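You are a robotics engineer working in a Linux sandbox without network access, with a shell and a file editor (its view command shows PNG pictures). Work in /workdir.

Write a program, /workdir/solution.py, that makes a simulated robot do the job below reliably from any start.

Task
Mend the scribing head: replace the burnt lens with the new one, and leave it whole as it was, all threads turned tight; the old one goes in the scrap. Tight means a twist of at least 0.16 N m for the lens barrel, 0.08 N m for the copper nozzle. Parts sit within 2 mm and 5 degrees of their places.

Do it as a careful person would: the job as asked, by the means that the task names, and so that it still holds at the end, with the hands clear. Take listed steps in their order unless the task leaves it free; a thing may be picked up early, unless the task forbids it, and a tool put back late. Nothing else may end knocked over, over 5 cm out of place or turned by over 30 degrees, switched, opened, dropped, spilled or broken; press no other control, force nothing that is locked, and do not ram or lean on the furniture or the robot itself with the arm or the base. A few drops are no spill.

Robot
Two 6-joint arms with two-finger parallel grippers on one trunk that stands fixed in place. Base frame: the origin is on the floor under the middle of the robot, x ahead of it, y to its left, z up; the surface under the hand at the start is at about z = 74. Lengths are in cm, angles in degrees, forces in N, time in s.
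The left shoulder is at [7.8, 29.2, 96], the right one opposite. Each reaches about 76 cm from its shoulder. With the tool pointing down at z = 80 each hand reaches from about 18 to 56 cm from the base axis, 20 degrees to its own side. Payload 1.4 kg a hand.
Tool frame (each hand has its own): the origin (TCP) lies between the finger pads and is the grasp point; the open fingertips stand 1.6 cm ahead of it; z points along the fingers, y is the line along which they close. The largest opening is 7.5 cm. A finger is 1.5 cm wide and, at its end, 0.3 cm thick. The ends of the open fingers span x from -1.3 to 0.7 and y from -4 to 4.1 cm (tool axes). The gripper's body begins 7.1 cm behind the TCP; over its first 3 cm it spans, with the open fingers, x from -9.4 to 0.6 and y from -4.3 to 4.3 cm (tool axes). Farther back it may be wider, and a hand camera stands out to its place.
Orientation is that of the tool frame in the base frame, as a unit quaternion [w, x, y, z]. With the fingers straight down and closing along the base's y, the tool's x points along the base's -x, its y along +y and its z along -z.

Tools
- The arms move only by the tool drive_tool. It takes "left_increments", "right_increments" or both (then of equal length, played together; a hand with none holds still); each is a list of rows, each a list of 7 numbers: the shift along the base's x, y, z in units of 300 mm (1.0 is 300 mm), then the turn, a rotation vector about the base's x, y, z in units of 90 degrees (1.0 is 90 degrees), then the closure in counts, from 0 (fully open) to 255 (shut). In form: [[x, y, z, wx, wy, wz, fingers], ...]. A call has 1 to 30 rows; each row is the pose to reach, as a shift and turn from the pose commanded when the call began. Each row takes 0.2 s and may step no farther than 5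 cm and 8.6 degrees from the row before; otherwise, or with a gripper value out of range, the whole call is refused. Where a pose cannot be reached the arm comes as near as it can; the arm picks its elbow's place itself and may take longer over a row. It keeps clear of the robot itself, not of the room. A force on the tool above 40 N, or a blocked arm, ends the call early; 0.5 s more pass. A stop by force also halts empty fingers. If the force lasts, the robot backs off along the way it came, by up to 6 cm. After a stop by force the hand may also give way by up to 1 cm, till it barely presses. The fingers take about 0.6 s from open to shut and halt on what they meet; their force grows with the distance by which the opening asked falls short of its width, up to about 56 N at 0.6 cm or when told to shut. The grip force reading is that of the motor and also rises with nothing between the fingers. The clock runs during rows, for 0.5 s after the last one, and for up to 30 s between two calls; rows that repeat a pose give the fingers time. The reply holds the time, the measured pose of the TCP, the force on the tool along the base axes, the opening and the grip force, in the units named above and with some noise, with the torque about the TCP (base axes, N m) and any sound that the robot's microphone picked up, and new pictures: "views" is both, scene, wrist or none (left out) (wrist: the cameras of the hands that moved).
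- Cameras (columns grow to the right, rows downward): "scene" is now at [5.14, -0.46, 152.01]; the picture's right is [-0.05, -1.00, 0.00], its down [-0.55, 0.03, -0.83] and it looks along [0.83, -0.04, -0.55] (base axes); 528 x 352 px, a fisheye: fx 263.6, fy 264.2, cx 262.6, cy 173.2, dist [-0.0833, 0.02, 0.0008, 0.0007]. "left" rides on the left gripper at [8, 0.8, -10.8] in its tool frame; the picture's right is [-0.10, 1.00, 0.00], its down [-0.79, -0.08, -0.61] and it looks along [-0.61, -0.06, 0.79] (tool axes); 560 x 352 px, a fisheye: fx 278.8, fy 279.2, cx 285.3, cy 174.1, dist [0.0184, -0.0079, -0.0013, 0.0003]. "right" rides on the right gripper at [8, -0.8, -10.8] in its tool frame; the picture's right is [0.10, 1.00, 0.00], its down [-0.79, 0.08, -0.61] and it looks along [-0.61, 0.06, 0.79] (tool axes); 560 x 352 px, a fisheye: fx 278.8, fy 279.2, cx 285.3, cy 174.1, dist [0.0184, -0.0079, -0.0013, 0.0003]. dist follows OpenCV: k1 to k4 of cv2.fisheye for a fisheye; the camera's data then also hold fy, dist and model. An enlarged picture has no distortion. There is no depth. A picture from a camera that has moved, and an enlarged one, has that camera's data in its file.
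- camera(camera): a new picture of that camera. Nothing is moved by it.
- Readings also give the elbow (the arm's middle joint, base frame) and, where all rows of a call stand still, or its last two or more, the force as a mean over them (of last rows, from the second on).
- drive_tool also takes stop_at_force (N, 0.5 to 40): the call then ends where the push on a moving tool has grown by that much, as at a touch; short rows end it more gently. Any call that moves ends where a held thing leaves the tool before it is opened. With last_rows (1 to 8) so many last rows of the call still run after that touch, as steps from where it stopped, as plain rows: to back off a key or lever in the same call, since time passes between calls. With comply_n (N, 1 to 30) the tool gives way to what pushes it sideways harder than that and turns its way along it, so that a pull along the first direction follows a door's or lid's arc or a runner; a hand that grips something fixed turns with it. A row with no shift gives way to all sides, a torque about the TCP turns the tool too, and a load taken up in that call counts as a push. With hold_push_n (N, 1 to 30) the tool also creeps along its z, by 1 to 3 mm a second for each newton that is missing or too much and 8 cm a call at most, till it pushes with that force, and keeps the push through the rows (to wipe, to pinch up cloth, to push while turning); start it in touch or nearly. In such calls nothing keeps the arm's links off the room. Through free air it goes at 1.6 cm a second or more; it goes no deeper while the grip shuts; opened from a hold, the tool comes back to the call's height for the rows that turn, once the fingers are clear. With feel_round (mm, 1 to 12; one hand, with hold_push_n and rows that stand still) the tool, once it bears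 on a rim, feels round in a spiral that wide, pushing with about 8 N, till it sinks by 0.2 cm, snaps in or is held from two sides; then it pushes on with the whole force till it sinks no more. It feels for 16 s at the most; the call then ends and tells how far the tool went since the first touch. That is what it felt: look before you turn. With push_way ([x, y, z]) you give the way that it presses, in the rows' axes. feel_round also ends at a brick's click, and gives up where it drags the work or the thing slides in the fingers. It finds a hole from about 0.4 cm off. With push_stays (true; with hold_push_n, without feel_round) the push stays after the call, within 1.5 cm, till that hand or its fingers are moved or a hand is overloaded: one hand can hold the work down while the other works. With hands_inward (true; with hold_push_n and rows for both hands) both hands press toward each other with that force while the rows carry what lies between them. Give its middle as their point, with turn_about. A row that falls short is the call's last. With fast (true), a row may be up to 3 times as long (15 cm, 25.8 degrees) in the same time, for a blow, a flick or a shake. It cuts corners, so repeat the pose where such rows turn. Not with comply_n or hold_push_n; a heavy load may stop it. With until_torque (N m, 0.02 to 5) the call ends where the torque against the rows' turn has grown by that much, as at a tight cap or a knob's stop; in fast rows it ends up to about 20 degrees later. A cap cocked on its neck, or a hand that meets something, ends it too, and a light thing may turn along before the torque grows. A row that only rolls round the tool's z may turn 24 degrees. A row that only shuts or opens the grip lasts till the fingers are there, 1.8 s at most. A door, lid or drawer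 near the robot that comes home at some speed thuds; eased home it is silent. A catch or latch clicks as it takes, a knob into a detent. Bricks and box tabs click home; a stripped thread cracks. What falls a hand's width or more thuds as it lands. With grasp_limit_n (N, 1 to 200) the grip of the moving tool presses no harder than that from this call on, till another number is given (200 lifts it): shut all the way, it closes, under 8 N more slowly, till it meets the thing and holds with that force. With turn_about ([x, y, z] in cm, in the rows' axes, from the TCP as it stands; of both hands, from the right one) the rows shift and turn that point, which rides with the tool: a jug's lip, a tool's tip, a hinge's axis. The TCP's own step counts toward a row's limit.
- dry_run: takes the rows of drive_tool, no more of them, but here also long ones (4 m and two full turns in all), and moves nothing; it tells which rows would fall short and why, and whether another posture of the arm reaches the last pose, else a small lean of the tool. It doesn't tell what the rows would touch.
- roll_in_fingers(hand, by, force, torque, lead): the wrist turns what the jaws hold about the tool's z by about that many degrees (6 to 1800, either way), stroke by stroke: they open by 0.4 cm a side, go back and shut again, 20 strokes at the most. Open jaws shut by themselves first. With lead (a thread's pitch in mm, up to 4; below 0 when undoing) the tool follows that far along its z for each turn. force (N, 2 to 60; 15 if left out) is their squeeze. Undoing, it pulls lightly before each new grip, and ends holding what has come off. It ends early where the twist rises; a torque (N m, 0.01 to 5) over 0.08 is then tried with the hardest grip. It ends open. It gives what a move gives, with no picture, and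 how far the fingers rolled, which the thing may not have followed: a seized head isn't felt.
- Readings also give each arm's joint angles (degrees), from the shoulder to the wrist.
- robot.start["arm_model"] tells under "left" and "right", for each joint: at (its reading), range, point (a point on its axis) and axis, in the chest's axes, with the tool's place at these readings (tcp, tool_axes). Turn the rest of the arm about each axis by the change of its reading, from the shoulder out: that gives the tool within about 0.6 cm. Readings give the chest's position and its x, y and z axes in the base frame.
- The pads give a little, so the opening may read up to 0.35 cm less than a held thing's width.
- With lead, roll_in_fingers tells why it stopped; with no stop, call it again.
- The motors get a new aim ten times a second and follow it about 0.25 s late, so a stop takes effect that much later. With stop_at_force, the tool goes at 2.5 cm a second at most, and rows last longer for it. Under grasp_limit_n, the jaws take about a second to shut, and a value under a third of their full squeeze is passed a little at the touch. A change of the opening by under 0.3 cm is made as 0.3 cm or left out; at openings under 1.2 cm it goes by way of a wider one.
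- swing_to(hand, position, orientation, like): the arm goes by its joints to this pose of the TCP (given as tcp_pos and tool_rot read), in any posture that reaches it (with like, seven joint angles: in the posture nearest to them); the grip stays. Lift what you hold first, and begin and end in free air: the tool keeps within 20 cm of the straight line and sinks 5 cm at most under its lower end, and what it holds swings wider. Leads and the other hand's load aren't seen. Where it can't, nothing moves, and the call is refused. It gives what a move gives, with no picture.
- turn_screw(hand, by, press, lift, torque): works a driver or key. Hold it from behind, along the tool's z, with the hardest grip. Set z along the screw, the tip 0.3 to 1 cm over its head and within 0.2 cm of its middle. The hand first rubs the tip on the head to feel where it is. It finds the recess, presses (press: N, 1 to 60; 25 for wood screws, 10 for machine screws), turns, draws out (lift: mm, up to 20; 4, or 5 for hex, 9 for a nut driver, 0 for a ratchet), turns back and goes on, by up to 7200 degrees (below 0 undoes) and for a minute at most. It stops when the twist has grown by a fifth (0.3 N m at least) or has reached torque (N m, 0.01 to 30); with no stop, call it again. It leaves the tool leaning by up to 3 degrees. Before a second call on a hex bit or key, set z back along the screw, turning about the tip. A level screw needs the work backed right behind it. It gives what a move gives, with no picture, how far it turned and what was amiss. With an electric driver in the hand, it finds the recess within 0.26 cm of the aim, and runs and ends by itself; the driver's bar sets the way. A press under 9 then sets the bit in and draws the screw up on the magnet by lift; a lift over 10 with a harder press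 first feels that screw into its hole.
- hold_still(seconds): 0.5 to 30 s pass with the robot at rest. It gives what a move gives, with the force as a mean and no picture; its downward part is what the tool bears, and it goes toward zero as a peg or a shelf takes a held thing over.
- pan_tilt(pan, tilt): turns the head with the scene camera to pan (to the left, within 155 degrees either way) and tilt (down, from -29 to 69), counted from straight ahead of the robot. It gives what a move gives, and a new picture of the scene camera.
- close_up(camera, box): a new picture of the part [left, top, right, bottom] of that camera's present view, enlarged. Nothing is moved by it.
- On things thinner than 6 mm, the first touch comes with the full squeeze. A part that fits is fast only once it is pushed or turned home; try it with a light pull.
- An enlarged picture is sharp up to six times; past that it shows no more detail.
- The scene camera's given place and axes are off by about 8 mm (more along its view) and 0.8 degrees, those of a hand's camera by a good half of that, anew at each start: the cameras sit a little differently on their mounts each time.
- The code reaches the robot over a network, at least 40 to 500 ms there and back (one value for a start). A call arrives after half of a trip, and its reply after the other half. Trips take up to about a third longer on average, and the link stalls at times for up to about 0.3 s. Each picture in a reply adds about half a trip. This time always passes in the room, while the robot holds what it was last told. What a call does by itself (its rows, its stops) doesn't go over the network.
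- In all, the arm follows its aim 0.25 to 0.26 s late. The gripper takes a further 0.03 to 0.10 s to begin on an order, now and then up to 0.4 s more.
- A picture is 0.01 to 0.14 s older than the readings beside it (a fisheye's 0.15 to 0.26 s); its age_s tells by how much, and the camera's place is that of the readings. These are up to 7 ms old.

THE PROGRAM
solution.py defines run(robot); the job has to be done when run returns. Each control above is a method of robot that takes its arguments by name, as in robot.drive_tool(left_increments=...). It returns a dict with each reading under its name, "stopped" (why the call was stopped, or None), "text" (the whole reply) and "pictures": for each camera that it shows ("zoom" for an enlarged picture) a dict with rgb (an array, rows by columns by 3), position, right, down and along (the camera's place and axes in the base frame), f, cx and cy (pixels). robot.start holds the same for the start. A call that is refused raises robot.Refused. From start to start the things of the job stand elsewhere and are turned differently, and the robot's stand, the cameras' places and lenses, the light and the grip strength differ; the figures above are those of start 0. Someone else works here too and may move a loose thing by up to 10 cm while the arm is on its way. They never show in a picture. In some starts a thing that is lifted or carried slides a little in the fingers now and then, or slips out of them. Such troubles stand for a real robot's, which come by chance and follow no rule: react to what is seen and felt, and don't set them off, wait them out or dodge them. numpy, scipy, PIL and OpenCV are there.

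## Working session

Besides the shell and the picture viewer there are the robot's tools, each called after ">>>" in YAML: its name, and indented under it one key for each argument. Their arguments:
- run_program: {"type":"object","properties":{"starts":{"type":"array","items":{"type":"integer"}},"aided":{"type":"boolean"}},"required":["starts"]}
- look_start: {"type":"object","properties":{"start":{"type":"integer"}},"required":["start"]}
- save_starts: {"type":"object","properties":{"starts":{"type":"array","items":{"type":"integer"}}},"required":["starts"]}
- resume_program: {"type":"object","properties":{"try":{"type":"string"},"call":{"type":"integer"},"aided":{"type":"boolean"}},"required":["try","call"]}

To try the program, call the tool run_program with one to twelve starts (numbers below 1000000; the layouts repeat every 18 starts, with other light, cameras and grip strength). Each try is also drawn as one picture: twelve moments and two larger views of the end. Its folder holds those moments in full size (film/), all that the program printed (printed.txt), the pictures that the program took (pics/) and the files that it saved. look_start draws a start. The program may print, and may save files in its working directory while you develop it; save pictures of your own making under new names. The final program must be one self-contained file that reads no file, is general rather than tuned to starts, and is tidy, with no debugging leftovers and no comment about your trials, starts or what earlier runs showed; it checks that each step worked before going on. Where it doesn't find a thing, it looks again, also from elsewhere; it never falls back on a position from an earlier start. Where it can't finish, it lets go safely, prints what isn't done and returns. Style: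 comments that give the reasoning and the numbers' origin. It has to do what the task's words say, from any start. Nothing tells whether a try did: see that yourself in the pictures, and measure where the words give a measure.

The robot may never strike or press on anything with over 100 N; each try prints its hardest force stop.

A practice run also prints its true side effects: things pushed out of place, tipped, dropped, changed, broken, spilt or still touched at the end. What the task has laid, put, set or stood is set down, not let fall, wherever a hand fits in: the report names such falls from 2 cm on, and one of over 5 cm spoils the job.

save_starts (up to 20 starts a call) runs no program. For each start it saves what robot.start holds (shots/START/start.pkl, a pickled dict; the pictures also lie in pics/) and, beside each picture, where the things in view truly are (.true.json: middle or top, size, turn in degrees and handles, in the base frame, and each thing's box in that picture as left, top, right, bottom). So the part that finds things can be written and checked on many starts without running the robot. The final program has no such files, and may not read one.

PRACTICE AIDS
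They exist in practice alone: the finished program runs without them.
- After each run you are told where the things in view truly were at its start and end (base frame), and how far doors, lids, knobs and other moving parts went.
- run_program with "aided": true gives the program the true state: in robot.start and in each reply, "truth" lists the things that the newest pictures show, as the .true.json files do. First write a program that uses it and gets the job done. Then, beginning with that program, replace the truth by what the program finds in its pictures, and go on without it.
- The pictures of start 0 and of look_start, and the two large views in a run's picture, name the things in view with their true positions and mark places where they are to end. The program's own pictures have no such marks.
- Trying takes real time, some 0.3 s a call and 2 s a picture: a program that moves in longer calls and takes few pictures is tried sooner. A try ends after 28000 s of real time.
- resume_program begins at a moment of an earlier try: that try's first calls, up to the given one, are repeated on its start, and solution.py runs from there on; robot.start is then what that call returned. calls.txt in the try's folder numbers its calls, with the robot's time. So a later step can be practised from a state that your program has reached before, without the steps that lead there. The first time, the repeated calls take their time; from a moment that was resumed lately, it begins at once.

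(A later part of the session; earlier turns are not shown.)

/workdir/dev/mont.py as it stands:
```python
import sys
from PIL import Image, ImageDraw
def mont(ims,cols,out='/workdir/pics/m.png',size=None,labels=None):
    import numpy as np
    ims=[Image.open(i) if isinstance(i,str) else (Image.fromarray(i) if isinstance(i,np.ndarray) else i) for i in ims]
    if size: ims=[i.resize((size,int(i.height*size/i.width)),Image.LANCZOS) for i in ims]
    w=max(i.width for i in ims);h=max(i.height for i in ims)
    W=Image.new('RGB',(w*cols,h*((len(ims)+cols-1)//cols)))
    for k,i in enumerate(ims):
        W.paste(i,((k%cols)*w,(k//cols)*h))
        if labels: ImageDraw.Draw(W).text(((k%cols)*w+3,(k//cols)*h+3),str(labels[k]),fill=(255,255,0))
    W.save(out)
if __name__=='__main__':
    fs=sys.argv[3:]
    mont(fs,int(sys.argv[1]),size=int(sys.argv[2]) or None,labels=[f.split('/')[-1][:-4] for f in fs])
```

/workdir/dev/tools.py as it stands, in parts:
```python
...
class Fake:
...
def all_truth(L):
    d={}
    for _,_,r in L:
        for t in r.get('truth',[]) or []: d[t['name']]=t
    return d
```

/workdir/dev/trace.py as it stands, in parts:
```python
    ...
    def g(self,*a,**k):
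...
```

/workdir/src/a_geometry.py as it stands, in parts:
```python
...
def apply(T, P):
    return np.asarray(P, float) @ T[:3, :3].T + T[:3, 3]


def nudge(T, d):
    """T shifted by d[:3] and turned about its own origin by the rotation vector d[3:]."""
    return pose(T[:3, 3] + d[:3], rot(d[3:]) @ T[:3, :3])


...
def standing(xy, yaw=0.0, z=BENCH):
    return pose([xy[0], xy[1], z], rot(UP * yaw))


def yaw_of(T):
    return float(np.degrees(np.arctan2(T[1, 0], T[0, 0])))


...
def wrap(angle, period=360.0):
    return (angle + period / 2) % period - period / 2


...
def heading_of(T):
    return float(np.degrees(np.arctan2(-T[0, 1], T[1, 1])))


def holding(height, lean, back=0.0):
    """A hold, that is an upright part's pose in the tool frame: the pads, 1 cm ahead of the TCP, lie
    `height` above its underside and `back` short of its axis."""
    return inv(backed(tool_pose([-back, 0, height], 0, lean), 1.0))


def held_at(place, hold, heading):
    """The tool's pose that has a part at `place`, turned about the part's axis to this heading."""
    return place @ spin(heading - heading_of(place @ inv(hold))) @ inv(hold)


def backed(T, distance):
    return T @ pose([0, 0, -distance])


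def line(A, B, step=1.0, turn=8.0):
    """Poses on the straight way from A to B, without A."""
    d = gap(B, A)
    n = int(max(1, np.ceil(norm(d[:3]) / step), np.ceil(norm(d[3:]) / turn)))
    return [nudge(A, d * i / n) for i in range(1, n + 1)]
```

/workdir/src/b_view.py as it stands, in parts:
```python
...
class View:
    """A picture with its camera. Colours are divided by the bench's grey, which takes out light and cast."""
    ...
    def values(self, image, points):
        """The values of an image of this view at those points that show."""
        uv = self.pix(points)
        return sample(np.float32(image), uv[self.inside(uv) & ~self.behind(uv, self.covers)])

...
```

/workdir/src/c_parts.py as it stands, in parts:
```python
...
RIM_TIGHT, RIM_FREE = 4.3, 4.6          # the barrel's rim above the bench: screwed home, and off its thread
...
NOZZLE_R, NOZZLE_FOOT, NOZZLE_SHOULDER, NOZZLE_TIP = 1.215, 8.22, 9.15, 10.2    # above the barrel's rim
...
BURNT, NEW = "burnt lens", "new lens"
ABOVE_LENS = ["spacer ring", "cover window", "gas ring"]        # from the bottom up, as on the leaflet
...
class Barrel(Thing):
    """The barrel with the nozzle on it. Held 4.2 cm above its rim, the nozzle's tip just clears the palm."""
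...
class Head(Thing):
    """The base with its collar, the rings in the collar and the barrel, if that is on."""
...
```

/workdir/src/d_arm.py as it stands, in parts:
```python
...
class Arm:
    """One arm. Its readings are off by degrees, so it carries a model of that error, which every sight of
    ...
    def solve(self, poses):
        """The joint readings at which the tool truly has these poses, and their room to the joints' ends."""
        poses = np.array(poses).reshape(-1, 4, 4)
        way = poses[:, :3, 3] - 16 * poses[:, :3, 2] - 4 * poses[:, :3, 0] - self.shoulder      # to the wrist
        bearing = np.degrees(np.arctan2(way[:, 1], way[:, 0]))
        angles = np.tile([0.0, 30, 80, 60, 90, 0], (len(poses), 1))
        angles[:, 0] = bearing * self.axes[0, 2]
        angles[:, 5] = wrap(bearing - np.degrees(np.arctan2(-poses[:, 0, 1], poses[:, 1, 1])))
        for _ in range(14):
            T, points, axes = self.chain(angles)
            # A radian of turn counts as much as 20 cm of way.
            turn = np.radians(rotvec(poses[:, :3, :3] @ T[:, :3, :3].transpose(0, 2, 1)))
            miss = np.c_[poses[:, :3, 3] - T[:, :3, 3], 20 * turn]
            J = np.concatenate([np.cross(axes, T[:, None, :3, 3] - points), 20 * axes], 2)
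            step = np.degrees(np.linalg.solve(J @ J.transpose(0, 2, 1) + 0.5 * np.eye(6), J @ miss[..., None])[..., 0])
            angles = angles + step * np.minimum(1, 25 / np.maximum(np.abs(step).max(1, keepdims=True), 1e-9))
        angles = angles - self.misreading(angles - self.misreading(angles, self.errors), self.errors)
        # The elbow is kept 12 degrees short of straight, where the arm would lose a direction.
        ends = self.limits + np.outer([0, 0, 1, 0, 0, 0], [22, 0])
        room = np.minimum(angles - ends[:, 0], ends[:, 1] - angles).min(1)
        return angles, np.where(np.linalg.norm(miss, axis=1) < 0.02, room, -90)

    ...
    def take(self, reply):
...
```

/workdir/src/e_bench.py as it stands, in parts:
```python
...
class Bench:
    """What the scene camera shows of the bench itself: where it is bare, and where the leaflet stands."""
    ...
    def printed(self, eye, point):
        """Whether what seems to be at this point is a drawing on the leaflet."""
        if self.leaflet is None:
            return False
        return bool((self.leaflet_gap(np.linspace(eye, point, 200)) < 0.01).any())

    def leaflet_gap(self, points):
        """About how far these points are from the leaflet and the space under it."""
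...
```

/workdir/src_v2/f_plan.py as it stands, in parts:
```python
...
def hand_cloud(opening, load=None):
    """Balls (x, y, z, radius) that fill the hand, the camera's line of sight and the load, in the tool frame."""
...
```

```bash
cd /workdir; grep -n -B14 -A3 '!!' runs/021_start96/dbg.txt | cut -c1-260 | head -90
```

```text
106- 117   fit head 0.93 d [-0.03 -0.06 -0.03  0.09  0.47 -0.15] at [47.14  3.79 74.05]
107- 117   fit head 0.96 d [-0.    0.    0.03 -0.07 -0.47  0.1 ] at [47.14  3.79 74.08]
108- 117   fit new lens 0.95 d [ 0.04  0.   -0.03  0.35  0.64 -0.  ] at [47.15  3.8  78.85] genuine True
109- 117   check True ['new'] False askew False
110- 117    TRUE scribing head [47.7, 3.3, 76.6] y-55 t0; lens [47.7, 3.3, 79.7] y-132 t0; lens barrel [49.6, 25.3, 78.4] y34 t0; spacer ring [39.9, 9.5, 76.3] y-53 t0; cover window [39.9, 9.5, 77.7] y-53 t0; gas ring [39.9, 9.5, 79.1] y-54 t0; burnt lens [39.
111- 117  pick spacer ring with what is on it head t None
112- 118   route 4 to [37.52 10.78 83.99] hd -31 lean 14 clear 2.4
113- 120   fit burnt lens with what is on it 0.94 d [ 0.17  0.14  0.08 -0.04  0.1   0.02] at [39.23 10.05 74.09] genuine True
114- 122   fit burnt lens with what is on it 0.95 d [-0.05 -0.05 -0.05 -0.13 -0.02  0.03] at [39.18 10.   74.04] genuine True
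115- 124   squeeze (15, 3.49) True 3.43
116- 126   fit spacer ring with what is on it 0.99 d [-0.03 -0.01  0.03 -0.01 -0.06  0.  ] at [39.19 10.06 76.28] genuine True
117- 126   fit burnt lens 0.64 d [-0.03  0.17  0.51  3.31  0.61 -0.  ] at [39.15 10.17 74.55] genuine True
118- 126   along True
119- 127   lag [-0.01 -0.07  0.3  -0.03 -0.11 -0.07] F [-2.4  2.4  8.1] M 0.02 hd -31.4 z 78.31
120: 129   !! the burnt lens with what is on it came along with the spacer ring with what is on it
121- 131  inspect  t 248.1
122- 131   route 2 to [40.94  7.7  92.02] hd -33 lean 15 clear 4.8
123- 133   fit head 0.98 d [-0.09 -0.09 -0.17  0.3   0.36 -0.03] at [47.05  3.7  73.91]
--
146- 150   fit head 0.97 d [-0.04 -0.06 -0.01 -0.07 -0.2  -0.02] at [47.1   3.78 74.09]
147- 150   off [ 0.04 -0.02 -0.01]
148- 153   fit head 0.96 d [-0.02 -0.06 -0.04  0.28  0.38 -0.09] at [47.08  3.72 74.05]
149- 153   fit head 0.95 d [ 0.01 -0.    0.02 -0.15 -0.46  0.02] at [47.08  3.71 74.07]
150- 153   fit gas ring 0.99 d [ 0.06 -0.02 -0.02  0.35  0.8  -0.  ] at [47.11  3.68 83.05] genuine True
151- 153   check True ['new', 'spa', 'cov', 'gas'] False askew False
152- 153    TRUE scribing head [47.7, 3.3, 76.6] y-55 t0; lens [47.7, 3.3, 79.7] y-132 t0; lens barrel [49.6, 25.3, 78.4] y34 t0; spacer ring [47.7, 3.3, 81.1] y-55 t0; cover window [47.7, 3.3, 82.5] y-55 t0; gas ring [47.7, 3.3, 83.9] y-55 t0; burnt lens [39.
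153- 153  pick barrel head t None
154- 154   route 8 to [46.18 26.02 87.97] hd -6 lean 15 clear 2.3
155- 156   fit barrel 1.00 d [-0.01 -0.11 -0.06 -0.02  0.03  0.  ] at [48.86 25.74 73.87]
156- 158   fit barrel 0.93 d [ 0.04  0.    0.02 -0.15 -0.32  0.01] at [48.9  25.74 73.9 ]
157- 159   squeeze (45, 4.64) True 4.59
158- 160  put_on barrel t 297.4
159- 160   route 17 to [46.84  3.76 91.52] hd -33 lean 15 clear 1.5
160: 161   !! the barrel slipped out of the fingers
161- 163  inspect  t 305.8
162- 163   route 5 to [40.9   7.6  92.02] hd -33 lean 15 clear 4.2
163- 164   lag [-0.21  0.29 -0.1  -0.    0.06  0.05] F [-4.4  2.1 -1.2] M 0.06 hd -32.6 z 91.91
164- 165   fit head 0.55 d [ 0.09  0.17 -0.12  0.22 -0.14  0.5 ] at [47.18  3.88 73.95]
165- 165   fit head 0.52 d [ 0.15  0.12 -0.22 -0.44  0.07  0.1 ] at [47.24  3.83 73.84]
166- 165   check False ['new', 'spa', 'cov', 'gas'] True askew False
167- 165   fit head 0.94 d [ 0.07  0.18 -0.12  0.28  0.43  0.45] at [47.15  3.89 73.95]
168- 165   fit head 0.91 d [ 0.03 -0.02 -0.02 -0.08 -0.51  0.02] at [47.18  3.88 73.93]
169- 165   fit gas ring 1.00 d [ 0.06 -0.01 -0.01 -0.06  0.81 -0.  ] at [47.2   3.82 82.93] genuine True
170- 165   check True ['new', 'spa', 'cov', 'gas'] False askew False
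171- 165    TRUE scribing head [47.7, 3.3, 76.6] y-55 t0; lens [47.7, 3.3, 79.7] y-132 t0; lens barrel [42.9, 11.9, 76.3] y-149 t90; spacer ring [47.7, 3.3, 81.1] y-55 t0; cover window [47.7, 3.3, 82.5] y-55 t0; gas ring [47.7, 3.3, 83.9] y-55 t0; burnt lens [
172- 165  find_missing  t None
173- 166   scan True [('barrel', 0, [61.1, 21.5, 73.9])]
174- 166    TRUE scribing head [47.7, 3.3, 76.6] y-55 t0; lens [47.7, 3.3, 79.7] y-132 t0; lens barrel [42.9, 11.9, 76.3] y-149 t90; spacer ring [47.7, 3.3, 81.1] y-55 t0; cover window [47.7, 3.3, 82.5] y-55 t0; gas ring [47.7, 3.3, 83.9] y-55 t0; burnt lens [
175- 166  pick barrel head t None
176- 167   route 11 to [57.9  18.83 87.44] hd 39 lean 24 clear 3.4
177- 169   fit barrel 0.48 d [ 1.04 -0.52 -0.16  0.04 -0.14  0.01] at [62.16 20.93 73.76]
178: 169   !! the barrel is not where or as it was
179- 171  inspect  t 319.3
180- 171   route 11 to [40.96  7.68 91.89] hd -32 lean 15 clear 2.1
181- 173   fit head 0.56 d [ 0.02 -0.05  0.01 -0.17  0.31 -0.06] at [47.21  3.82 73.94]
--
184- 173   fit head 0.93 d [ 0.01 -0.04  0.01  0.06  0.56  0.02] at [47.19  3.84 73.94]
185- 173   fit head 0.91 d [ 0.03 -0.02 -0.01 -0.21 -0.51 -0.1 ] at [47.22  3.82 73.93]
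186- 173   fit gas ring 0.99 d [ 0.08 -0.03 -0.02  0.    0.77 -0.  ] at [47.26  3.76 82.91] genuine True
187- 173   check True ['new', 'spa', 'cov', 'gas'] False askew False
188- 173    TRUE scribing head [47.7, 3.3, 76.6] y-55 t0; lens [47.7, 3.3, 79.7] y-132 t0; lens barrel [42.9, 11.9, 76.3] y-149 t90; spacer ring [47.7, 3.3, 81.1] y-55 t0; cover window [47.7, 3.3, 82.5] y-55 t0; gas ring [47.7, 3.3, 83.9] y-55 t0; burnt lens [
189- 173  find_missing  t None
190- 174   route 12 to [ 28.56  38.21 101.  ] hd 20 lean 0 clear 5.9
191- 175   lag [-0.38  0.07 -0.16  0.49 -0.25  0.12] F [-0.4 -1.5 -0.8] M 0.07 hd 20.1 z 100.84
192- 177   scan True [('barrel', 0, [62.7, 21.7, 74.0])]
193- 177    TRUE scribing head [47.7, 3.3, 76.6] y-55 t0; lens [47.7, 3.3, 79.7] y-132 t0; lens barrel [42.9, 11.9, 76.3] y-149 t90; spacer ring [47.7, 3.3, 81.1] y-55 t0; cover window [47.7, 3.3, 82.5] y-55 t0; gas ring [47.7, 3.3, 83.9] y-55 t0; burnt lens [
194- 177  pick barrel head t None
195- 178   route 13 to [58.52 18.25 86.85] hd 40 lean 32 clear 3.8
196- 179   lag [ 0.23  0.41  0.39 -0.36 -0.11 -0.2 ] F [-3.8  2.3 -0.4] M -0.03 hd 39.5 z 87.23
197- 180   fit barrel 0.41 d [-1.18 -1.15 -0.21  0.05 -0.02 -0.01] at [61.53 20.52 73.79]
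198: 180   !! the barrel is not where or as it was
199- 182  inspect  t 340.2
200- 182   route 12 to [41.02  7.67 91.88] hd -32 lean 15 clear 2.1
201- 184   fit head 0.55 d [-0.08 -0.03  0.04  0.07 -0.03  0.03] at [47.14  3.79 73.97]
202- 184   fit head 0.52 d [-0.01 -0.08 -0.09 -0.74  0.22 -0.47] at [47.21  3.73 73.85]
203- 184   check False ['new', 'spa', 'cov', 'gas'] True askew False
204- 184   fit head 0.93 d [-0.09 -0.02  0.02  0.19  0.47  0.03] at [47.13  3.8  73.96]
205- 184   fit head 0.90 d [ 0.03 -0.02 -0.01 -0.19 -0.52 -0.04] at [47.15  3.78 73.95]
206- 184   fit gas ring 0.99 d [ 0.07 -0.03 -0.02  0.    0.83 -0.  ] at [47.18  3.73 82.93] genuine True
207- 184   check True ['new', 'spa', 'cov', 'gas'] False askew False
208- 184    TRUE scribing head [47.7, 3.3, 76.6] y-55 t0; lens [47.7, 3.3, 79.7] y-132 t0; lens barrel [42.9, 11.9, 76.3] y-149 t90; spacer ring [47.7, 3.3, 81.1] y-55 t0; cover window [47.7, 3.3, 82.5] y-55 t0; gas ring [47.7, 3.3, 83.9] y-55 t0; burnt lens [
209- 184  find_missing  t None
210- 185   route 12 to [ 28.56  38.21 101.  ] hd 20 lean 0 clear 5.9
211- 188   scan True [('barrel', 0, [62.7, 21.7, 74.0])]
212- 188    TRUE scribing head [47.7, 3.3, 76.6] y-55 t0; lens [47.7, 3.3, 79.7] y-132 t0; lens barrel [42.9, 11.9, 76.3] y-149 t90; spacer ring [47.7, 3.3, 81.1] y-55 t0; cover window [47.7, 3.3, 82.5] y-55 t0; gas ring [47.7, 3.3, 83.9] y-55 t0; burnt lens [
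213- 188  pick barrel head t None
214- 189   route 13 to [58.5  18.23 86.85] hd 40 lean 32 clear 3.8
215- 191   fit barrel 0.39 d [-1.17 -1.19 -0.21  0.18 -0.14 -0.02] at [61.51 20.46 73.79]
216: 191   !! the barrel is not where or as it was
217- 193  inspect  t 361.6
```

```bash
cd /workdir; ls runs/021_start96; cat dev/tools.py | head -60; cat dev/mock.py | head -80; cat dev/fits.py
```

```text
calls.txt
dbg.txt
film
film.png
fits.pkl
log.pkl
pics
printed.txt
solution.py
import sys,pickle,glob,json
sys.path.insert(0,'/workdir/dev')
from mont import mont
for _f in sorted(glob.glob('/workdir/src/[a-y]_*.py')): exec(compile(open(_f).read(),_f,'exec'))
np.set_printoptions(suppress=True,linewidth=170,precision=2)
class Fake:
    def __init__(s,start): s.start=start
def draw(view,edges=None,solids=(),im=None,gamma=0.8):
    if im is None: im=(255*np.clip(view.image/1.9,0,1)**gamma).astype(np.uint8).copy()
    for so in solids: cv2.polylines(im,[cv2.convexHull(np.clip(view.pix(so),-3000,3000).astype(np.int32))],True,(255,255,0),1)
    if edges is not None and len(edges):
        uv,n,off,found=find_edges(view,edges,2.5)
        for u,o,f in zip(uv,off,found): cv2.circle(im,tuple(np.round(u).astype(int)),1,(0,255,0) if f and abs(o)<1.5 else (255,0,255),-1)
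    return im
def truths(n):
    d={}
    for c in ['scene','right','left']:
        for t in json.load(open(f'/workdir/shots/{n%18}/pics/000_{c}.true.json'))['things']: d[t['name']]=t
    return d
def replay(run):
    L=pickle.load(open(glob.glob(f'/workdir/runs/{run:03d}_*/log.pkl')[0],'rb')); return L
def survey_log(lay):
    n=lay+18
    return pickle.load(open(sorted(glob.glob(f'/workdir/runs/01[34]_start{n}/log.pkl'))[-1],'rb'))
def all_truth(L):
    d={}
    for _,_,r in L:
        for t in r.get('truth',[]) or []: d[t['name']]=t
    return d
from tools import *
import time, os
CACHE='/workdir/dev/bench.pkl'
class MockRobot:
    class Refused(Exception): pass
    def __init__(s,start): s.start=start; s.rows=0; s.calls=0
def mock_send(arm,rows,**o):
    arm.robot.rows+=len(rows); arm.robot.calls+=1
    stopped=None
    arm.read=arm.command=rows[-1]; arm.angles=arm.solve([rows[-1]])[0][0]
    arm.opening=arm.load.width if arm.load else OPEN*(1-arm.closure/255); arm.moment=np.array([0,0,1.0]); arm.force=np.array([0,0,9.0]); return stopped
def mock_squeeze(arm,force,width): arm.closure=int(255*(1-width/OPEN)); arm.opening=width; return True
Arm.send=mock_send; Arm.squeeze=mock_squeeze; Arm.find_fingers=lambda s:True; Arm.learn=lambda s,v,f,st:f.T
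Arm.glance=lambda s:None
import tools
tools.refine=lambda v,o,T,*a,**k:Fit(T,1.0)
Head.guess=lambda s,v,T,*a:T
class NoView:
    def covered(s,x): return s
    def coloured(s,x): return 0
    def values(s,*x): return np.zeros(1)
class MJob(Job):
    def look(s,*t,**k):
        s.robot.looks=getattr(s.robot,'looks',0)+1
        if s.arm.load: s.arm.load.T=s.arm.T@s.arm.load.hold
        return NoView()
    def fit(s,view,thing,*a,**k): return True
    def scene_views(s): return iter([])
    def scan(s,views,things,near=None):
        for t in things: t.T=s.true[t.name]; s.things.append(t)
        return True
    def check_head(s,v): return True
    def came_along(s,o,part): s.look(); return False
    def off_seat(s,part): s.look(); return np.zeros(3)
    def travel(s,goal):
        a=s.arm; t0=time.time(); p=s.planner(a.opening,load=a.load); r=p.route(goal,2.0 if a.load else 3.0)
        s.trace.append(f"{(a.load.name[:3] if a.load else '')}({goal[0,3]:.0f},{goal[1,3]:.0f},{goal[2,3]:.0f} h{wrap(heading_of(goal)-a.bearing(goal[:3,3])):.0f} l{np.degrees(np.arcsin(goal[2,0])):.0f} n{len(r)}"+(f" {time.time()-t0:.1f}s" if time.time()-t0>1 else '')+")")
        a.follow(r)
def setup(lay,move=None):
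    L=survey_log(lay); t=all_truth(L); r=MockRobot(L[0][2])
    r.pan_tilt=lambda **k:[x for n,_,x in L if n=='pan_tilt'][0]
    j=MJob(r); r.job=j; j.trace=[]
    j.true={k:standing(t[n]['centre'],t[n]['yaw']) for k,n in (('head','scribing head'),('new lens','lens'),('scrap tray','scrap tray'))}
    return j
if __name__=='__main__':
    import traceback
    for lay in map(int,sys.argv[2:]):
        j=setup(lay); t0=time.time()
        try: j.work(); res='ok'
        except Trouble as e: res='TROUBLE '+str(e)+' '+' < '.join(f.name for f in traceback.extract_tb(e.__traceback__)[::-1])
        print(lay,j.arm.side,res,f'{time.time()-t0:.0f}s rows {j.robot.rows} calls {j.robot.calls} looks {j.robot.looks}',' '.join(j.trace) if sys.argv[1]=='v' or res!='ok' else '',flush=True)
# usage: fits.py run start idx|name... : draws the fitted outlines
import sys; sys.path.insert(0,'/workdir/dev')
from tools import *
d=glob.glob(f'/workdir/runs/{int(sys.argv[1]):03d}_start{sys.argv[2]}')[0]
L=pickle.load(open(d+'/log.pkl','rb')); F=pickle.load(open(d+'/fits.pkl','rb'))
want=[int(a) for a in sys.argv[3:]]; ims=[]
for i in want:
    pic=list(L[i][2]['pictures'].values())[0]; im=None
    for f in F:
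        if f[0]==i:
            v=View(pic); v.T=f[3]; im=draw(v,f[4],f[7] if im is None else (),im)
    if im is None: im=draw(View(pic))
    im=cv2.resize(im,(int(500*im.shape[1]/im.shape[0]),500),interpolation=cv2.INTER_AREA)
    cv2.putText(im,f'{i} '+' '.join(f'{f[1][:5]} {f[2]:.2f}' for f in F if f[0]==i),(4,16),0,0.5,(255,255,0),1); ims.append(im)
rows=[np.hstack(ims[i:i+3]) for i in range(0,len(ims),3)]; w=max(r.shape[1] for r in rows)
cv2.imwrite('/workdir/pics/m.png',np.vstack([np.pad(r,((0,0),(0,w-r.shape[1]),(0,0))) for r in rows])[...,::-1])
```

```bash
cd /workdir; for s in 101 105; do echo == $s; grep -n -B5 -A12 '!!' runs/021_start$s/dbg.txt | cut -c1-200 | head -40; done; echo; grep -E '^ *[0-9]+  [a-z_]+ .* t [0-9]' runs/021_start100/dbg.txt | cut -c1-100
```

```text
== 101
73-  91   fit burnt lens with what is on it 0.97 d [-0.01 -0.18  0.22  0.19  0.26  0.01] at [29.67 -8.41 74.22] genuine True
74-  91    TRUE scribing head [40.3, -14.6, 76.6] y-162 t0; lens [40.3, -40.8, 74.9] y4 t0; lens barrel [34.1, -26.6, 78.4] y-108 t0; spacer ring [28.4, -9.0, 76.3] y-135 t0; cover window [28.4, -9.0,
75-  91  pick new lens head t None
76-  92   route 19 to [ 40.32 -40.37  79.85] hd -17 lean 15 clear 1.4
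77-  94   fit new lens 0.05 d [ 3.46 -3.34  0.06 -0.1  -0.13 -0.  ] at [ 44.86 -44.03  74.06] genuine False
78:  94   !! the new lens is not where or as it was
79-  96  inspect  t 165.7
80-  96   route 9 to [ 34.81 -16.17  91.91] hd 16 lean 15 clear 4.1
81-  98   fit head 0.73 d [ 0.01 -0.13  0.14  0.16 -0.43  0.17] at [ 41.68 -14.36  74.04]
82-  98   fit head 0.73 d [ 0.01 -0.13  0.14  0.16 -0.43  0.17] at [ 41.68 -14.36  74.04]
83-  98   check False ['new'] False askew False
84-  98   fit head 0.97 d [ 0.02 -0.13  0.07 -0.05  0.24  0.17] at [ 41.69 -14.36  73.96]
85-  98   check True [] False askew False
86-  98    TRUE scribing head [40.3, -14.6, 76.6] y-162 t0; lens [47.0, -46.3, 74.9] y1 t0; lens barrel [34.1, -26.6, 78.4] y-108 t0; spacer ring [28.4, -9.0, 76.3] y-135 t0; cover window [28.4, -9.0,
87-  98  find_missing  t None
88-  99   scan True [('new lens', 1, [48.2, -46.2, 74.0])]
89-  99    TRUE scribing head [40.3, -14.6, 76.6] y-162 t0; lens [47.0, -46.3, 74.9] y1 t0; lens barrel [34.1, -26.6, 78.4] y-108 t0; spacer ring [28.4, -9.0, 76.3] y-135 t0; cover window [28.4, -9.0,
90-  99  pick new lens head t None
== 105
72-  93   fit burnt lens with what is on it 0.98 d [-0.1  -0.03  0.29  0.13  0.31  0.  ] at [38.61  1.44 74.29] genuine True
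73-  93    TRUE scribing head [43.0, -10.2, 76.6] y-93 t0; lens [51.0, -4.2, 74.9] y161 t0; lens barrel [43.0, -24.1, 78.4] y-43 t0; spacer ring [38.9, 1.8, 76.3] y-76 t0; cover window [38.9, 1.8, 77.
74-  93  pick new lens head t None
75-  94   route 10 to [49.62 -4.88 79.85] hd 5 lean 15 clear 1.7
76-  96   fit new lens 0.05 d [ 0.59 -2.53  0.01  0.1   0.41  0.  ] at [51.39 -7.32 74.01] genuine False
77:  96   !! the new lens is not where or as it was
78-  98  inspect  t 199.3
79-  98   route 6 to [ 36.3  -14.01  91.96] hd 28 lean 15 clear 1.8
80- 100   fit head 0.75 d [-0.07 -0.29  0.03 -0.14 -0.   -0.17] at [ 42.64 -10.82  74.04]
81- 100   fit head 0.75 d [-0.07 -0.29  0.03 -0.14 -0.   -0.17] at [ 42.64 -10.82  74.04]
82- 100   check False ['new'] False askew False
83- 100   fit head 0.97 d [-0.03 -0.27 -0.04 -0.23  0.07 -0.18] at [ 42.68 -10.8   73.96]
84- 100   check True [] False askew False
85- 100    TRUE scribing head [43.0, -10.2, 76.6] y-93 t0; lens [51.9, -10.0, 74.9] y161 t0; lens barrel [43.0, -24.1, 78.4] y-43 t0; spacer ring [38.9, 1.8, 76.3] y-76 t0; cover window [38.9, 1.8, 77
86- 100  find_missing  t None
87- 101   scan True [('new lens', 1, [51.7, -10.7, 73.8])]
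88- 101    TRUE scribing head [43.0, -10.2, 76.6] y-93 t0; lens [51.9, -10.0, 74.9] y161 t0; lens barrel [43.0, -24.1, 78.4] y-43 t0; spacer ring [38.9, 1.8, 76.3] y-76 t0; cover window [38.9, 1.8, 77
89- 101  pick new lens head t None

   0  survey  t 0.0
  60  pick barrel t 136.5
  70  set_down barrel t 154.4
  86  set_down burnt lens with what is on it t 187.0
 101  put_on new lens t 217.3
 122  put_on spacer ring with what is on it t 253.3
 142  put_on barrel t 288.6
 221  tighten nozzle t 444.1
 254  pick burnt lens scrap tray t 498.1
 262  set_down burnt lens scrap tray t 515.7
```

```bash
cd /workdir; python3 dev/fits.py 21 96 126 165 166; python3 - <<'E'
import pickle
L=pickle.load(open('runs/021_start96/log.pkl','rb'))
for i in (159,160,161,162):
    n,k,r=L[i]
    print(i,n,{a:(b if 'incre' not in a else len(b)) for a,b in k.items()})
    print('   ',[l for l in r['text'].split('\n') if not l.startswith(('right','chest','head pan'))])
E
cat runs/021_start96/printed.txt | head -20
```

```text
159 drive_tool {'left_increments': 4, 'views': 'none', 'grasp_limit_n': 45}
    ['clock: 295.7', 'left_tcp_pos: [49.5, 25.14, 79.22]', 'left_tool_rot: [0.148, 0.023, 0.989, -0.013]', 'left_contact_force: [0.3, 0.4, 0.8]', 'left_mean force: [-0.25, 0.01, 0.24]', 'left_moment: [0.0, -0.02, 0.01]', 'left_opening: 4.59', 'left_grip_force: 42.0', 'left_joint angles: [6.0, 40.3, 0.0, 93.6, 29.0, 89.9, 3.4]', 'left_elbow: [25.0, 28.01, 116.09]', "left joints allow a turn about the tool's z of: [120.0, -120.0]"]
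160 drive_tool {'left_increments': 4, 'views': 'none'}
    ['clock: 297.4', 'left_tcp_pos: [49.33, 25.23, 80.99]', 'left_tool_rot: [0.145, 0.022, 0.989, -0.013]', 'left_contact_force: [-1.7, 0.4, -3.0]', 'left_moment: [-0.02, -0.06, 0.0]', 'left_opening: 4.59', 'left_grip_force: 41.6', 'left_joint angles: [5.9, 38.4, 0.0, 92.2, 32.7, 89.9, 3.4]', 'left_elbow: [24.29, 28.12, 116.7]', "left joints allow a turn about the tool's z of: [120.0, -120.0]"]
161 drive_tool {'left_increments': 18, 'views': 'none'}
    ['clock: 301.5', 'left_tcp_pos: [48.62, 17.91, 85.48]', 'left_tool_rot: [0.144, 0.118, 0.982, -0.033]', 'left_contact_force: [-2.0, -0.3, 0.0]', 'left_moment: [-0.04, 0.0, -0.01]', 'left_opening: 0.0', 'left_grip_force: 40.8', 'left_joint angles: [15.2, 35.8, 0.0, 85.6, 41.5, 88.8, 1.7]', 'left_elbow: [22.81, 25.39, 117.4]', "left joints allow a turn about the tool's z of: [120.0, -120.0]", 'stopped in row 7 (left hand): the held thing left the tool; the commanded pose is now the measured one']
162 drive_tool {'left_increments': 3, 'views': 'none'}
    ['clock: 303.4', 'left_tcp_pos: [48.61, 17.93, 85.46]', 'left_tool_rot: [0.145, 0.118, 0.982, -0.033]', 'left_contact_force: [-1.0, 0.6, -0.7]', 'left_mean force: [-0.22, -0.12, -0.67]', 'left_moment: [-0.01, -0.03, -0.01]', 'left_opening: 5.85', 'left_grip_force: 0.0', 'left_joint angles: [15.2, 35.8, 0.0, 85.7, 41.5, 88.8, 1.7]', 'left_elbow: [22.81, 25.39, 117.4]', "left joints allow a turn about the tool's z of: [120.0, -120.0]"]
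Trouble: the burnt lens with what is on it came along with the spacer ring with what is on it.
Trouble: the barrel slipped out of the fingers.
Trouble: the barrel is not where or as it was.
Trouble: the barrel is not where or as it was.
Trouble: the barrel is not where or as it was.
Trouble: the barrel is not where or as it was.
Trouble: the barrel is not where or as it was.
Trouble: the barrel is not where or as it was.
Trouble: the barrel is not where or as it was.
Trouble: the barrel is not where or as it was.
Trouble: the barrel is not where or as it was.
Trouble: the barrel is not where or as it was.
Not finished: the head is not whole; the threads are not tight; the burnt lens has not been seen in the scrap.
```

View /workdir/pics/m.png

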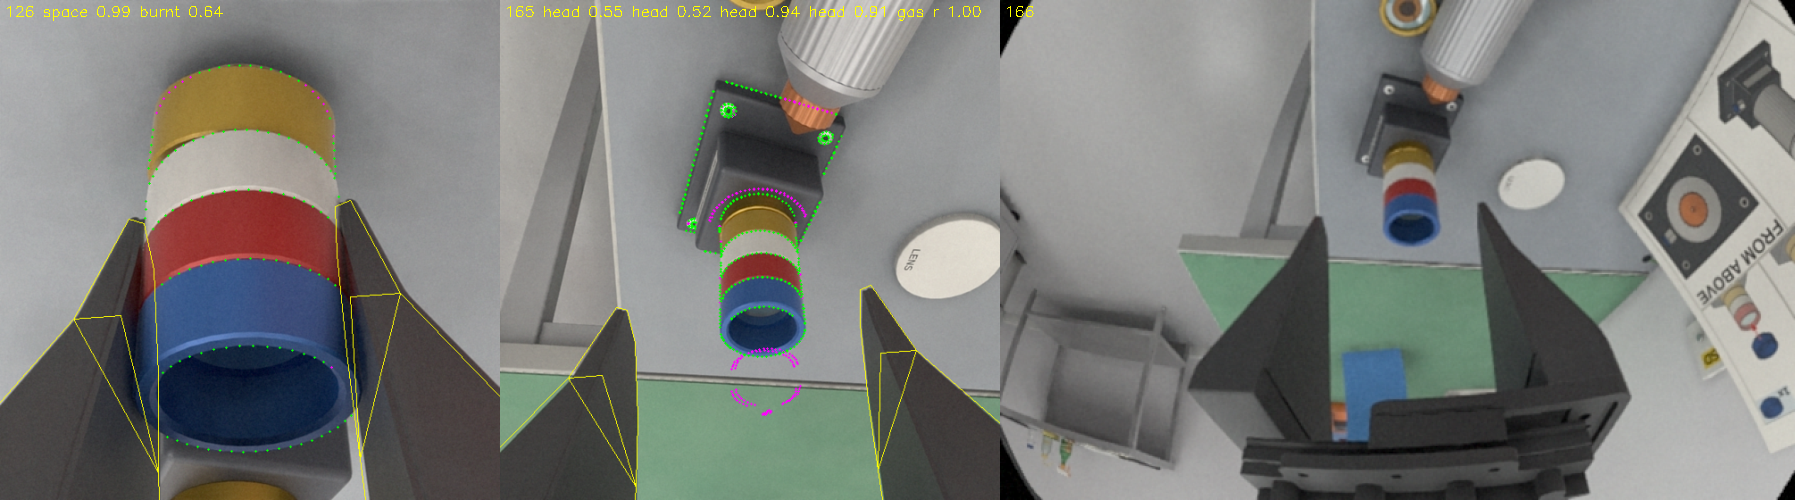

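```bash
cd /workdir; cat > /tmp/a.py <<'E'
import sys; sys.path.insert(0,'/workdir/dev')
from tools import *
L=pickle.load(open('/workdir/runs/021_start103/log.pkl','rb'))
arm=Arm(Fake(L[0][2]),'left')
print(L[227][2]['left_joint angles'], arm.limits.tolist())
head=standing((36.62,6.62))
hold=holding(RIM_TIGHT + NOZZLE_FOOT + 0.75,15)
grip=held_at(head,hold,51)
P=line(backed(grip,4.4),grip,1.5)
print(arm.solve([backed(grip,4.4)]+P))
for hd in range(40,70,3):
    a,r=arm.solve([held_at(head,hold,hd),backed(held_at(head,hold,hd),4.4)]); print(hd,a[0],r)
E
python3 /tmp/a.py
```

```text
[37.2, 15.7, 0.0, 98.2, 47.6, 90.6, 0.0] [[-148.0, 173.0], [-88.0, 118.0], [2.0, 175.0], [-88.0, 88.0], [2.0, 178.0], [-118.0, 118.0]]
(array([[  39.56,   25.7 ,   84.23,   70.22,  104.99, -269.42],
       [  38.99,   26.09,   86.92,   67.  ,  104.99,   89.99],
       [  38.43,   26.64,   89.37,   63.83,  104.99,   89.41],
       [  37.86,   27.36,   91.61,   60.72,  104.99,   88.82]]), array([-151.42,   21.  ,   24.17,   27.28]))
40 [ 37.85  26.43  93.03  57.32 104.65  77.44] [30.68 21.4 ]
43 [ 37.86  26.68  92.65  58.24 104.8   80.54] [29.76 20.42]
46 [ 37.86  26.93  92.26  59.17 104.91  83.64] [28.83 19.43]
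49 [ 37.86  27.19  91.87  60.1  104.97  86.75] [27.9  18.44]
52 [ 37.87  27.45  91.49  61.03 104.99  89.86] [  26.97 -150.39]
55 [  37.87   27.71   91.1    61.97  104.98 -267.04] [-149.04 -147.29]
58 [  37.86   27.97   90.71   62.89  104.91 -263.93] [-145.93 -144.2 ]
61 [  37.86   28.23   90.33   63.81  104.81 -260.83] [-142.83 -141.11]
64 [  37.86   28.48   89.95   64.72  104.67 -257.74] [-139.74 -138.04]
67 [  37.85   28.74   89.57   65.62  104.48 -254.65] [-136.65 -134.98]
```

```bash
cd /workdir; cat > /tmp/b.py <<'E'
import sys; sys.path.insert(0,'/workdir/dev')
from tools import *
L=pickle.load(open('/workdir/runs/021_start113/log.pkl','rb'))
last=None
for i,(n,k,r) in enumerate(L):
    for t in r.get('truth',[]) or []:
        if t['name']=='leaflet':
            s=(t.get('centre'),t.get('yaw'),t.get('size'),t.get('tilt'))
            if s!=last: print(i,s,r.get('left_tcp_pos'))
            last=s; 
E
python3 /tmp/b.py; grep -n route runs/021_start113/dbg.txt | cut -c1-100
```

```text
0 ([51.5, 27.9, 88.3], -45.0, [42.0, 14.5, 28.7], 0) [29.3, 30.77, 101.23]
251 ([51.6, 28.2, 88.3], -46.0, [42.0, 14.5, 28.7], 0) [25.84, 39.65, 80.18]
6:   5   route 10 to [26.23 13.96 91.93] hd -38 lean 15 clear 2.1
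9:   8   route 8 to [23.47  7.31 91.97] hd 16 lean 15 clear 3.5
11:  10   route 15 to [31.14 16.52 91.97] hd -96 lean 15 clear 3.3
13:  12   route 9 to [24.92 13.95 92.  ] hd -40 lean 0 clear 4.4
16:  15   route 12 to [31.59 11.67 92.36] hd -120 lean 15 clear 2.2
51:  60   route 1 to [28.5  11.   92.69] hd -40 lean 15 clear 2.7
59:  68   route 13 to [38.03 -0.56 81.14] hd -19 lean 15 clear 1.5
65:  76   route 5 to [28.77 10.75 88.72] hd -40 lean 15 clear 2.2
73:  86   route 12 to [44.11 17.36 78.41] hd -18 lean 15 clear 1.2
79:  94   route 5 to [31.96 24.47 79.85] hd -29 lean 15 clear 2.2
84: 101   route 12 to [30.17  9.51 83.19] hd -40 lean 15 clear 1.9
101: 111   route 6 to [42.71 17.95 83.95] hd -18 lean 14 clear 2.3
109: 121   route 12 to [30.18  9.46 84.64] hd -40 lean 15 clear 1.2
129: 133   route 5 to [35.73  0.49 88.19] hd -19 lean 15 clear 2.2
135: 140   route 13 to [30.17  9.48 91.54] hd -40 lean 15 clear 1.5
158: 157   route 11 to [28.26  7.68 92.63] hd 40 lean 15 clear 2.5
215: 225   route 11 to [29.45  8.36 92.55] hd 40 lean 15 clear 2.5
230: 243   route 11 to [43.29 17.59 79.79] hd -18 lean 14 clear 2.1
235: 250   route 15 to [25.62 40.3  80.3 ] hd 92 lean 16 clear 1.4
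242: 260   route 11 to [ 28.55  38.19 101.  ] hd 20 lean 0 clear 4.9
```

```bash
cd /workdir; python3 - <<'E'
import re
s=open('src/d_arm.py').read()
s=s.replace("""        angles[:, 0] = bearing * self.axes[0, 2]
        angles[:, 5] = wrap(bearing - np.degrees(np.arctan2(-poses[:, 0, 1], poses[:, 1, 1])))
""","""        heading = np.degrees(np.arctan2(-poses[:, 0, 1], poses[:, 1, 1]))
        angles[:, [0, 5]] = np.c_[bearing, wrap(bearing - heading)] * self.axes[0, 2]       # the arms mirror each other
""")
open('src/d_arm.py','w').write(s)
E
python3 /tmp/a.py | tail -5
cat > /tmp/b.py <<'E'
import sys; sys.path.insert(0,'/workdir/dev')
from tools import *
L=pickle.load(open('/workdir/runs/021_start113/log.pkl','rb'))
ov=View([r for n,k,r in L if n=='pan_tilt'][0]['pictures']['scene'])
t=all_truth(L); print(t['scribing head']['centre'],t['leaflet'],t['scrap tray']['centre'])
h=Head([BURNT,*ABOVE_LENS],Barrel()); h.T=standing(t['scribing head']['centre'])
b=Bench(ov,h); print(b.leaflet[:2,3],yaw_of(b.leaflet))
for i in range(247,256): print(i,L[i][0],L[i][2].get('left_tcp_pos'),L[i][2].get('left_contact_force'),L[i][2].get('left_elbow'),[x['centre'] for x in L[i][2].get('truth',[]) or [] if x['name']=='leaflet'])
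# rows of call 250
arm=Arm(Fake(L[0][2]),'left'); arm.take(L[249][2]); C=arm.read
b.leaflet=standing(np.array([51.5,27.9])-7.25*np.array([.707,.707]),45)
cl=hand_cloud(3.4)
for row in L[250][1]['left_increments']:
    T=nudge(C,np.array(row[:6])*[30,30,30,90,90,90]); P=apply(T,cl[:,:3]); g=b.leaflet_gap(P)-cl[:,3]
    print(T[:3,3],round(heading_of(T)),g.min().round(1),cl[g.argmin()])
E
python3 /tmp/b.py; head -12 runs/021_start113/dbg.txt | cut -c1-200
```

```text
55 [ 37.87  27.71  91.1   61.97 104.98  92.96] [25.04 16.46]
58 [ 37.86  27.97  90.71  62.89 104.91  96.07] [21.93 15.48]
61 [ 37.86  28.23  90.33  63.81 104.81  99.17] [18.83 14.51]
64 [ 37.86  28.48  89.95  64.72 104.67 102.26] [15.74 13.54]
67 [ 37.85  28.74  89.57  65.62 104.48 105.35] [12.65 10.98]
[29.7, 8.4, 76.6] {'name': 'leaflet', 'centre': [51.6, 28.2, 88.3], 'size': [42.0, 14.5, 28.7], 'yaw': -46.0, 'tilt': 0, 'foot_top_z': [74.0, 102.7]} [22.0, 39.6, 75.1]
[49.22 24.3 ] 46.0
247 close_up None None None [[51.5, 27.9, 88.3]]
248 drive_tool [43.55, 16.83, 76.28] [2.1, -0.4, -0.4] [23.91, 23.99, 116.29] [[51.5, 27.9, 88.3]]
249 drive_tool [43.71, 16.81, 76.37] [-0.1, -0.5, 0.5] [24.01, 24.08, 116.29] [[51.5, 27.9, 88.3]]
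250 drive_tool [43.62, 16.83, 78.16] [0.1, -0.4, -1.0] [23.09, 24.31, 117.01] [[51.5, 27.9, 88.3]]
251 drive_tool [25.84, 39.65, 80.18] [2.7, 1.4, -1.7] [9.18, 31.59, 122.39] [[51.6, 28.2, 88.3]]
252 close_up None None None [[51.6, 28.2, 88.3]]
253 close_up None None None [[51.6, 28.2, 88.3]]
254 drive_tool [24.97, 39.09, 77.82] [0.0, -0.1, 1.9] [10.5, 32.31, 122.18] [[51.6, 28.2, 88.3]]
255 drive_tool [25.02, 39.11, 76.75] [-0.9, -0.9, 4.6] [11.69, 32.9, 122.0] [[51.6, 28.2, 88.3]]
[43.71 16.81 77.03] -18 2.3 [-9.4  6.  -6.5  0. ]
[43.7  16.81 77.7 ] -18 2.6 [-9.4  6.  -6.5  0. ]
[43.7  16.81 78.36] -18 2.9 [-9.4  6.  -6.5  0. ]
[43.7  16.81 78.36] -18 2.9 [-9.4  6.  -6.5  0. ]
   0  survey  t 0.0
   4   scan True [('head', 4, [32.1, 9.6, 74.0])]
   5   scan True [('scrap tray', 0, [24.7, 40.9, 74.0]), ('new lens', 1, [34.8, 24.1, 74.0])]
   5    TRUE scribing head [29.6, 8.6, 76.6] y-17 t0; lens [32.1, 23.0, 74.9] y-17 t0; lens barrel [29.6, 8.6, 82.7] y-17 t0
   5  calibrate head t None
   5   route 10 to [26.23 13.96 91.93] hd -38 lean 15 clear 2.1
   7   fingers True [0.08 0.12 0.73]
   8   learn 0.98 0 pred [ 1.73  0.56  0.32  1.19 -2.86 -1.23] at [30.46  9.29 74.  ] trust [1.]
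   8   route 8 to [23.47  7.31 91.97] hd 16 lean 15 clear 3.5
  10   learn 1.00 0 pred [-0.12  0.17 -0.08 -0.18  0.15  0.32] at [30.34  9.3  74.05] trust [0.97 0.98]
  10   route 15 to [31.14 16.52 91.97] hd -96 lean 15 clear 3.3
  12   learn 0.99 0 pred [ 0.07  0.01  0.03 -0.01 -0.33 -0.12] at [30.26  9.43 73.96] trust [0.95 0.95 0.98]
```

```bash
cd /workdir; sed -i 's/L\[249\]\[2\]/L[250][2]/; s/for row in L\[250\]/for row in L[251]/' /tmp/b.py; python3 /tmp/b.py | tail -17; sed -n 12,16p runs/021_start113/dbg.txt | cut -c1-150; python3 - <<'E'
from PIL import Image
im=Image.open('/workdir/runs/021_start113/film.png'); print(im.size)
import os; print(os.listdir('/workdir/runs/021_start113/film'))
E
```

```text
255 drive_tool [25.02, 39.11, 76.75] [-0.9, -0.9, 4.6] [11.69, 32.9, 122.0] [[51.6, 28.2, 88.3]]
[42.41 18.34 78.27] -10 2.4 [-9.4  6.  -6.5  0. ]
[41.2  19.85 78.38] -3 2.0 [-9.4  6.  -6.5  0. ]
[40.   21.36 78.5 ] 5 1.7 [-9.4  6.  -6.5  0. ]
[38.79 22.88 78.61] 12 1.7 [-9.4  6.  -6.5  0. ]
[37.59 24.39 78.73] 19 1.7 [-9.4  6.  -6.5  0. ]
[36.38 25.91 78.86] 27 1.9 [-9.4  6.  -6.5  0. ]
[35.18 27.42 78.98] 34 2.2 [-9.4  6.  -6.5  0. ]
[33.97 28.94 79.1 ] 42 2.7 [-9.4  6.  -6.5  0. ]
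[32.77 30.46 79.23] 49 2.6 [-9.4 -6.  -6.5  0. ]
[31.57 31.97 79.35] 56 1.9 [-9.4 -6.  -6.5  0. ]
[30.37 33.49 79.48] 64 1.3 [-9.4 -6.  -6.5  0. ]
[29.18 35.01 79.61] 71 0.9 [-9.4 -6.  -6.5  0. ]
[27.99 36.53 79.73] 79 0.6 [-9.4 -6.  -6.5  0. ]
[26.8  38.06 79.86] 86 1.9 [-9.4 -6.  -9.   0. ]
[25.62 39.58 79.99] 93 2.8 [-6.  -6.  -6.5  0. ]
[25.62 39.58 79.99] 93 2.8 [-6.  -6.  -6.5  0. ]
  12   learn 0.99 0 pred [ 0.07  0.01  0.03 -0.01 -0.33 -0.12] at [30.26  9.43 73.96] trust [0.95 0.95 0.98]
  12   route 9 to [24.92 13.95 92.  ] hd -40 lean 0 clear 4.4
  14   learn 0.91 0 pred [ 0.22 -0.01 -0.02  0.09 -0.29  0.83] at [30.28  9.43 74.04] trust [0.93 0.96 0.94 0.95]
  14  unscrew  t None
  15   route 12 to [31.59 11.67 92.36] hd -120 lean 15 clear 2.2
(1280, 1000)
['08_262s.png', '10_424s.png', '09_343s.png', '06_165s.png', '02_49s.png', '00_0s.png', '07_208s.png', '11_501s.png', '01_23s.png', '03_78s.png', '05_128s.png', '04_101s.png']
```

```bash
cd /workdir; for s in 73 74 76 77 82 83; do echo == $s; grep -A1 DROP runs/020_start$s/printed.txt | cut -c1-200; done; cat > /tmp/c.py <<'E'
import sys; sys.path.insert(0,'/workdir/dev')
from tools import *
import re
ims=[]
for s in (73,74,76,77,82,83):
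    L=pickle.load(open(f'/workdir/runs/020_start{s}/log.pkl','rb'))
    d=[int(x) for x in re.findall(r'DROP (\d+)',open(f'/workdir/runs/020_start{s}/printed.txt').read())]
    if not d: continue
    i=d[-1]
    c=[j for j in range(i,len(L)) if L[j][0]=='camera'][:2]
    print(s,c)
    im=list(L[c[0]][2]['pictures'].values())[0]['rgb']; ims.append(im)
while len(ims)%3: ims.append(ims[0]*0)
cv2.imwrite('/workdir/pics/m.png',np.vstack([np.hstack(ims[i:i+3]) for i in range(0,len(ims),3)])[...,::-1])
E
python3 /tmp/c.py
```

```text
== 73
DROP 83 burnt lens with what is on it row 2 of 11 from 7.0
    lens z74.9 t0; spacer r z75.7 t90; cover wi z75.7 t90; gas ring z74.9 t180; lens bar z78.4 t0; burnt le z75.8 t90
== 74
DROP 87 burnt lens with what is on it row 10 of 19 from 1.6
    lens z74.9 t0; spacer r z76.3 t0; lens bar z78.4 t0; burnt le z74.9 t0; cover wi z77.7 t0; gas ring z79.1 t0
--
DROP 109 new lens row 8 of 17 from 5.6
    lens z75.2 t13; spacer r z76.3 t0; cover wi z77.7 t0; gas ring z79.1 t0; lens bar z78.4 t0; burnt le z74.9 t0
== 76
DROP 70 barrel row 3 of 12 from 12.1
    lens z74.9 t0; spacer r z81.1 t0; cover wi z82.5 t0; gas ring z83.9 t0; lens bar z76.3 t90; burnt le z79.7 t0
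--
DROP 89 burnt lens with what is on it row 10 of 19 from 1.8
    lens z74.9 t0; spacer r z76.3 t0; cover wi z77.7 t0; gas ring z79.1 t0; lens bar z76.3 t90; burnt le z74.9 t0
== 77
DROP 87 burnt lens with what is on it row 0 of 9 from 6.5
    lens z74.9 t0; spacer r z81.6 t41; cover wi z83.6 t9; gas ring z85.0 t9; lens bar z78.4 t0; burnt le z80.6 t42
--
DROP 117 new lens row 6 of 15 from 6.4
    lens z75.4 t27; spacer r z74.9 t0; cover wi z75.3 t167; gas ring z75.5 t180; lens bar z78.4 t0; burnt le z75.7 t52
== 82
DROP 68 barrel row 2 of 11 from 12.3
    lens z74.9 t0; spacer r z81.1 t0; cover wi z82.5 t0; gas ring z83.9 t0; lens bar z76.3 t90; burnt le z79.7 t0
--
DROP 85 burnt lens with what is on it row 9 of 18 from 3.6
    lens z74.9 t0; spacer r z75.7 t90; cover wi z75.7 t90; gas ring z75.8 t90; lens bar z76.3 t90; burnt le z75.7 t90
== 83
DROP 120 spacer ring with what is on it row 3 of 12 from 5.1
    lens z79.7 t0; spacer r z74.9 t0; cover wi z76.2 t8; gas ring z77.6 t8; lens bar z78.4 t0; burnt le z74.9 t0
73 [85, 90]
74 [111, 116]
76 [91, 110]
77 [119, 124]
82 [87, 92]
83 [122, 127]
```

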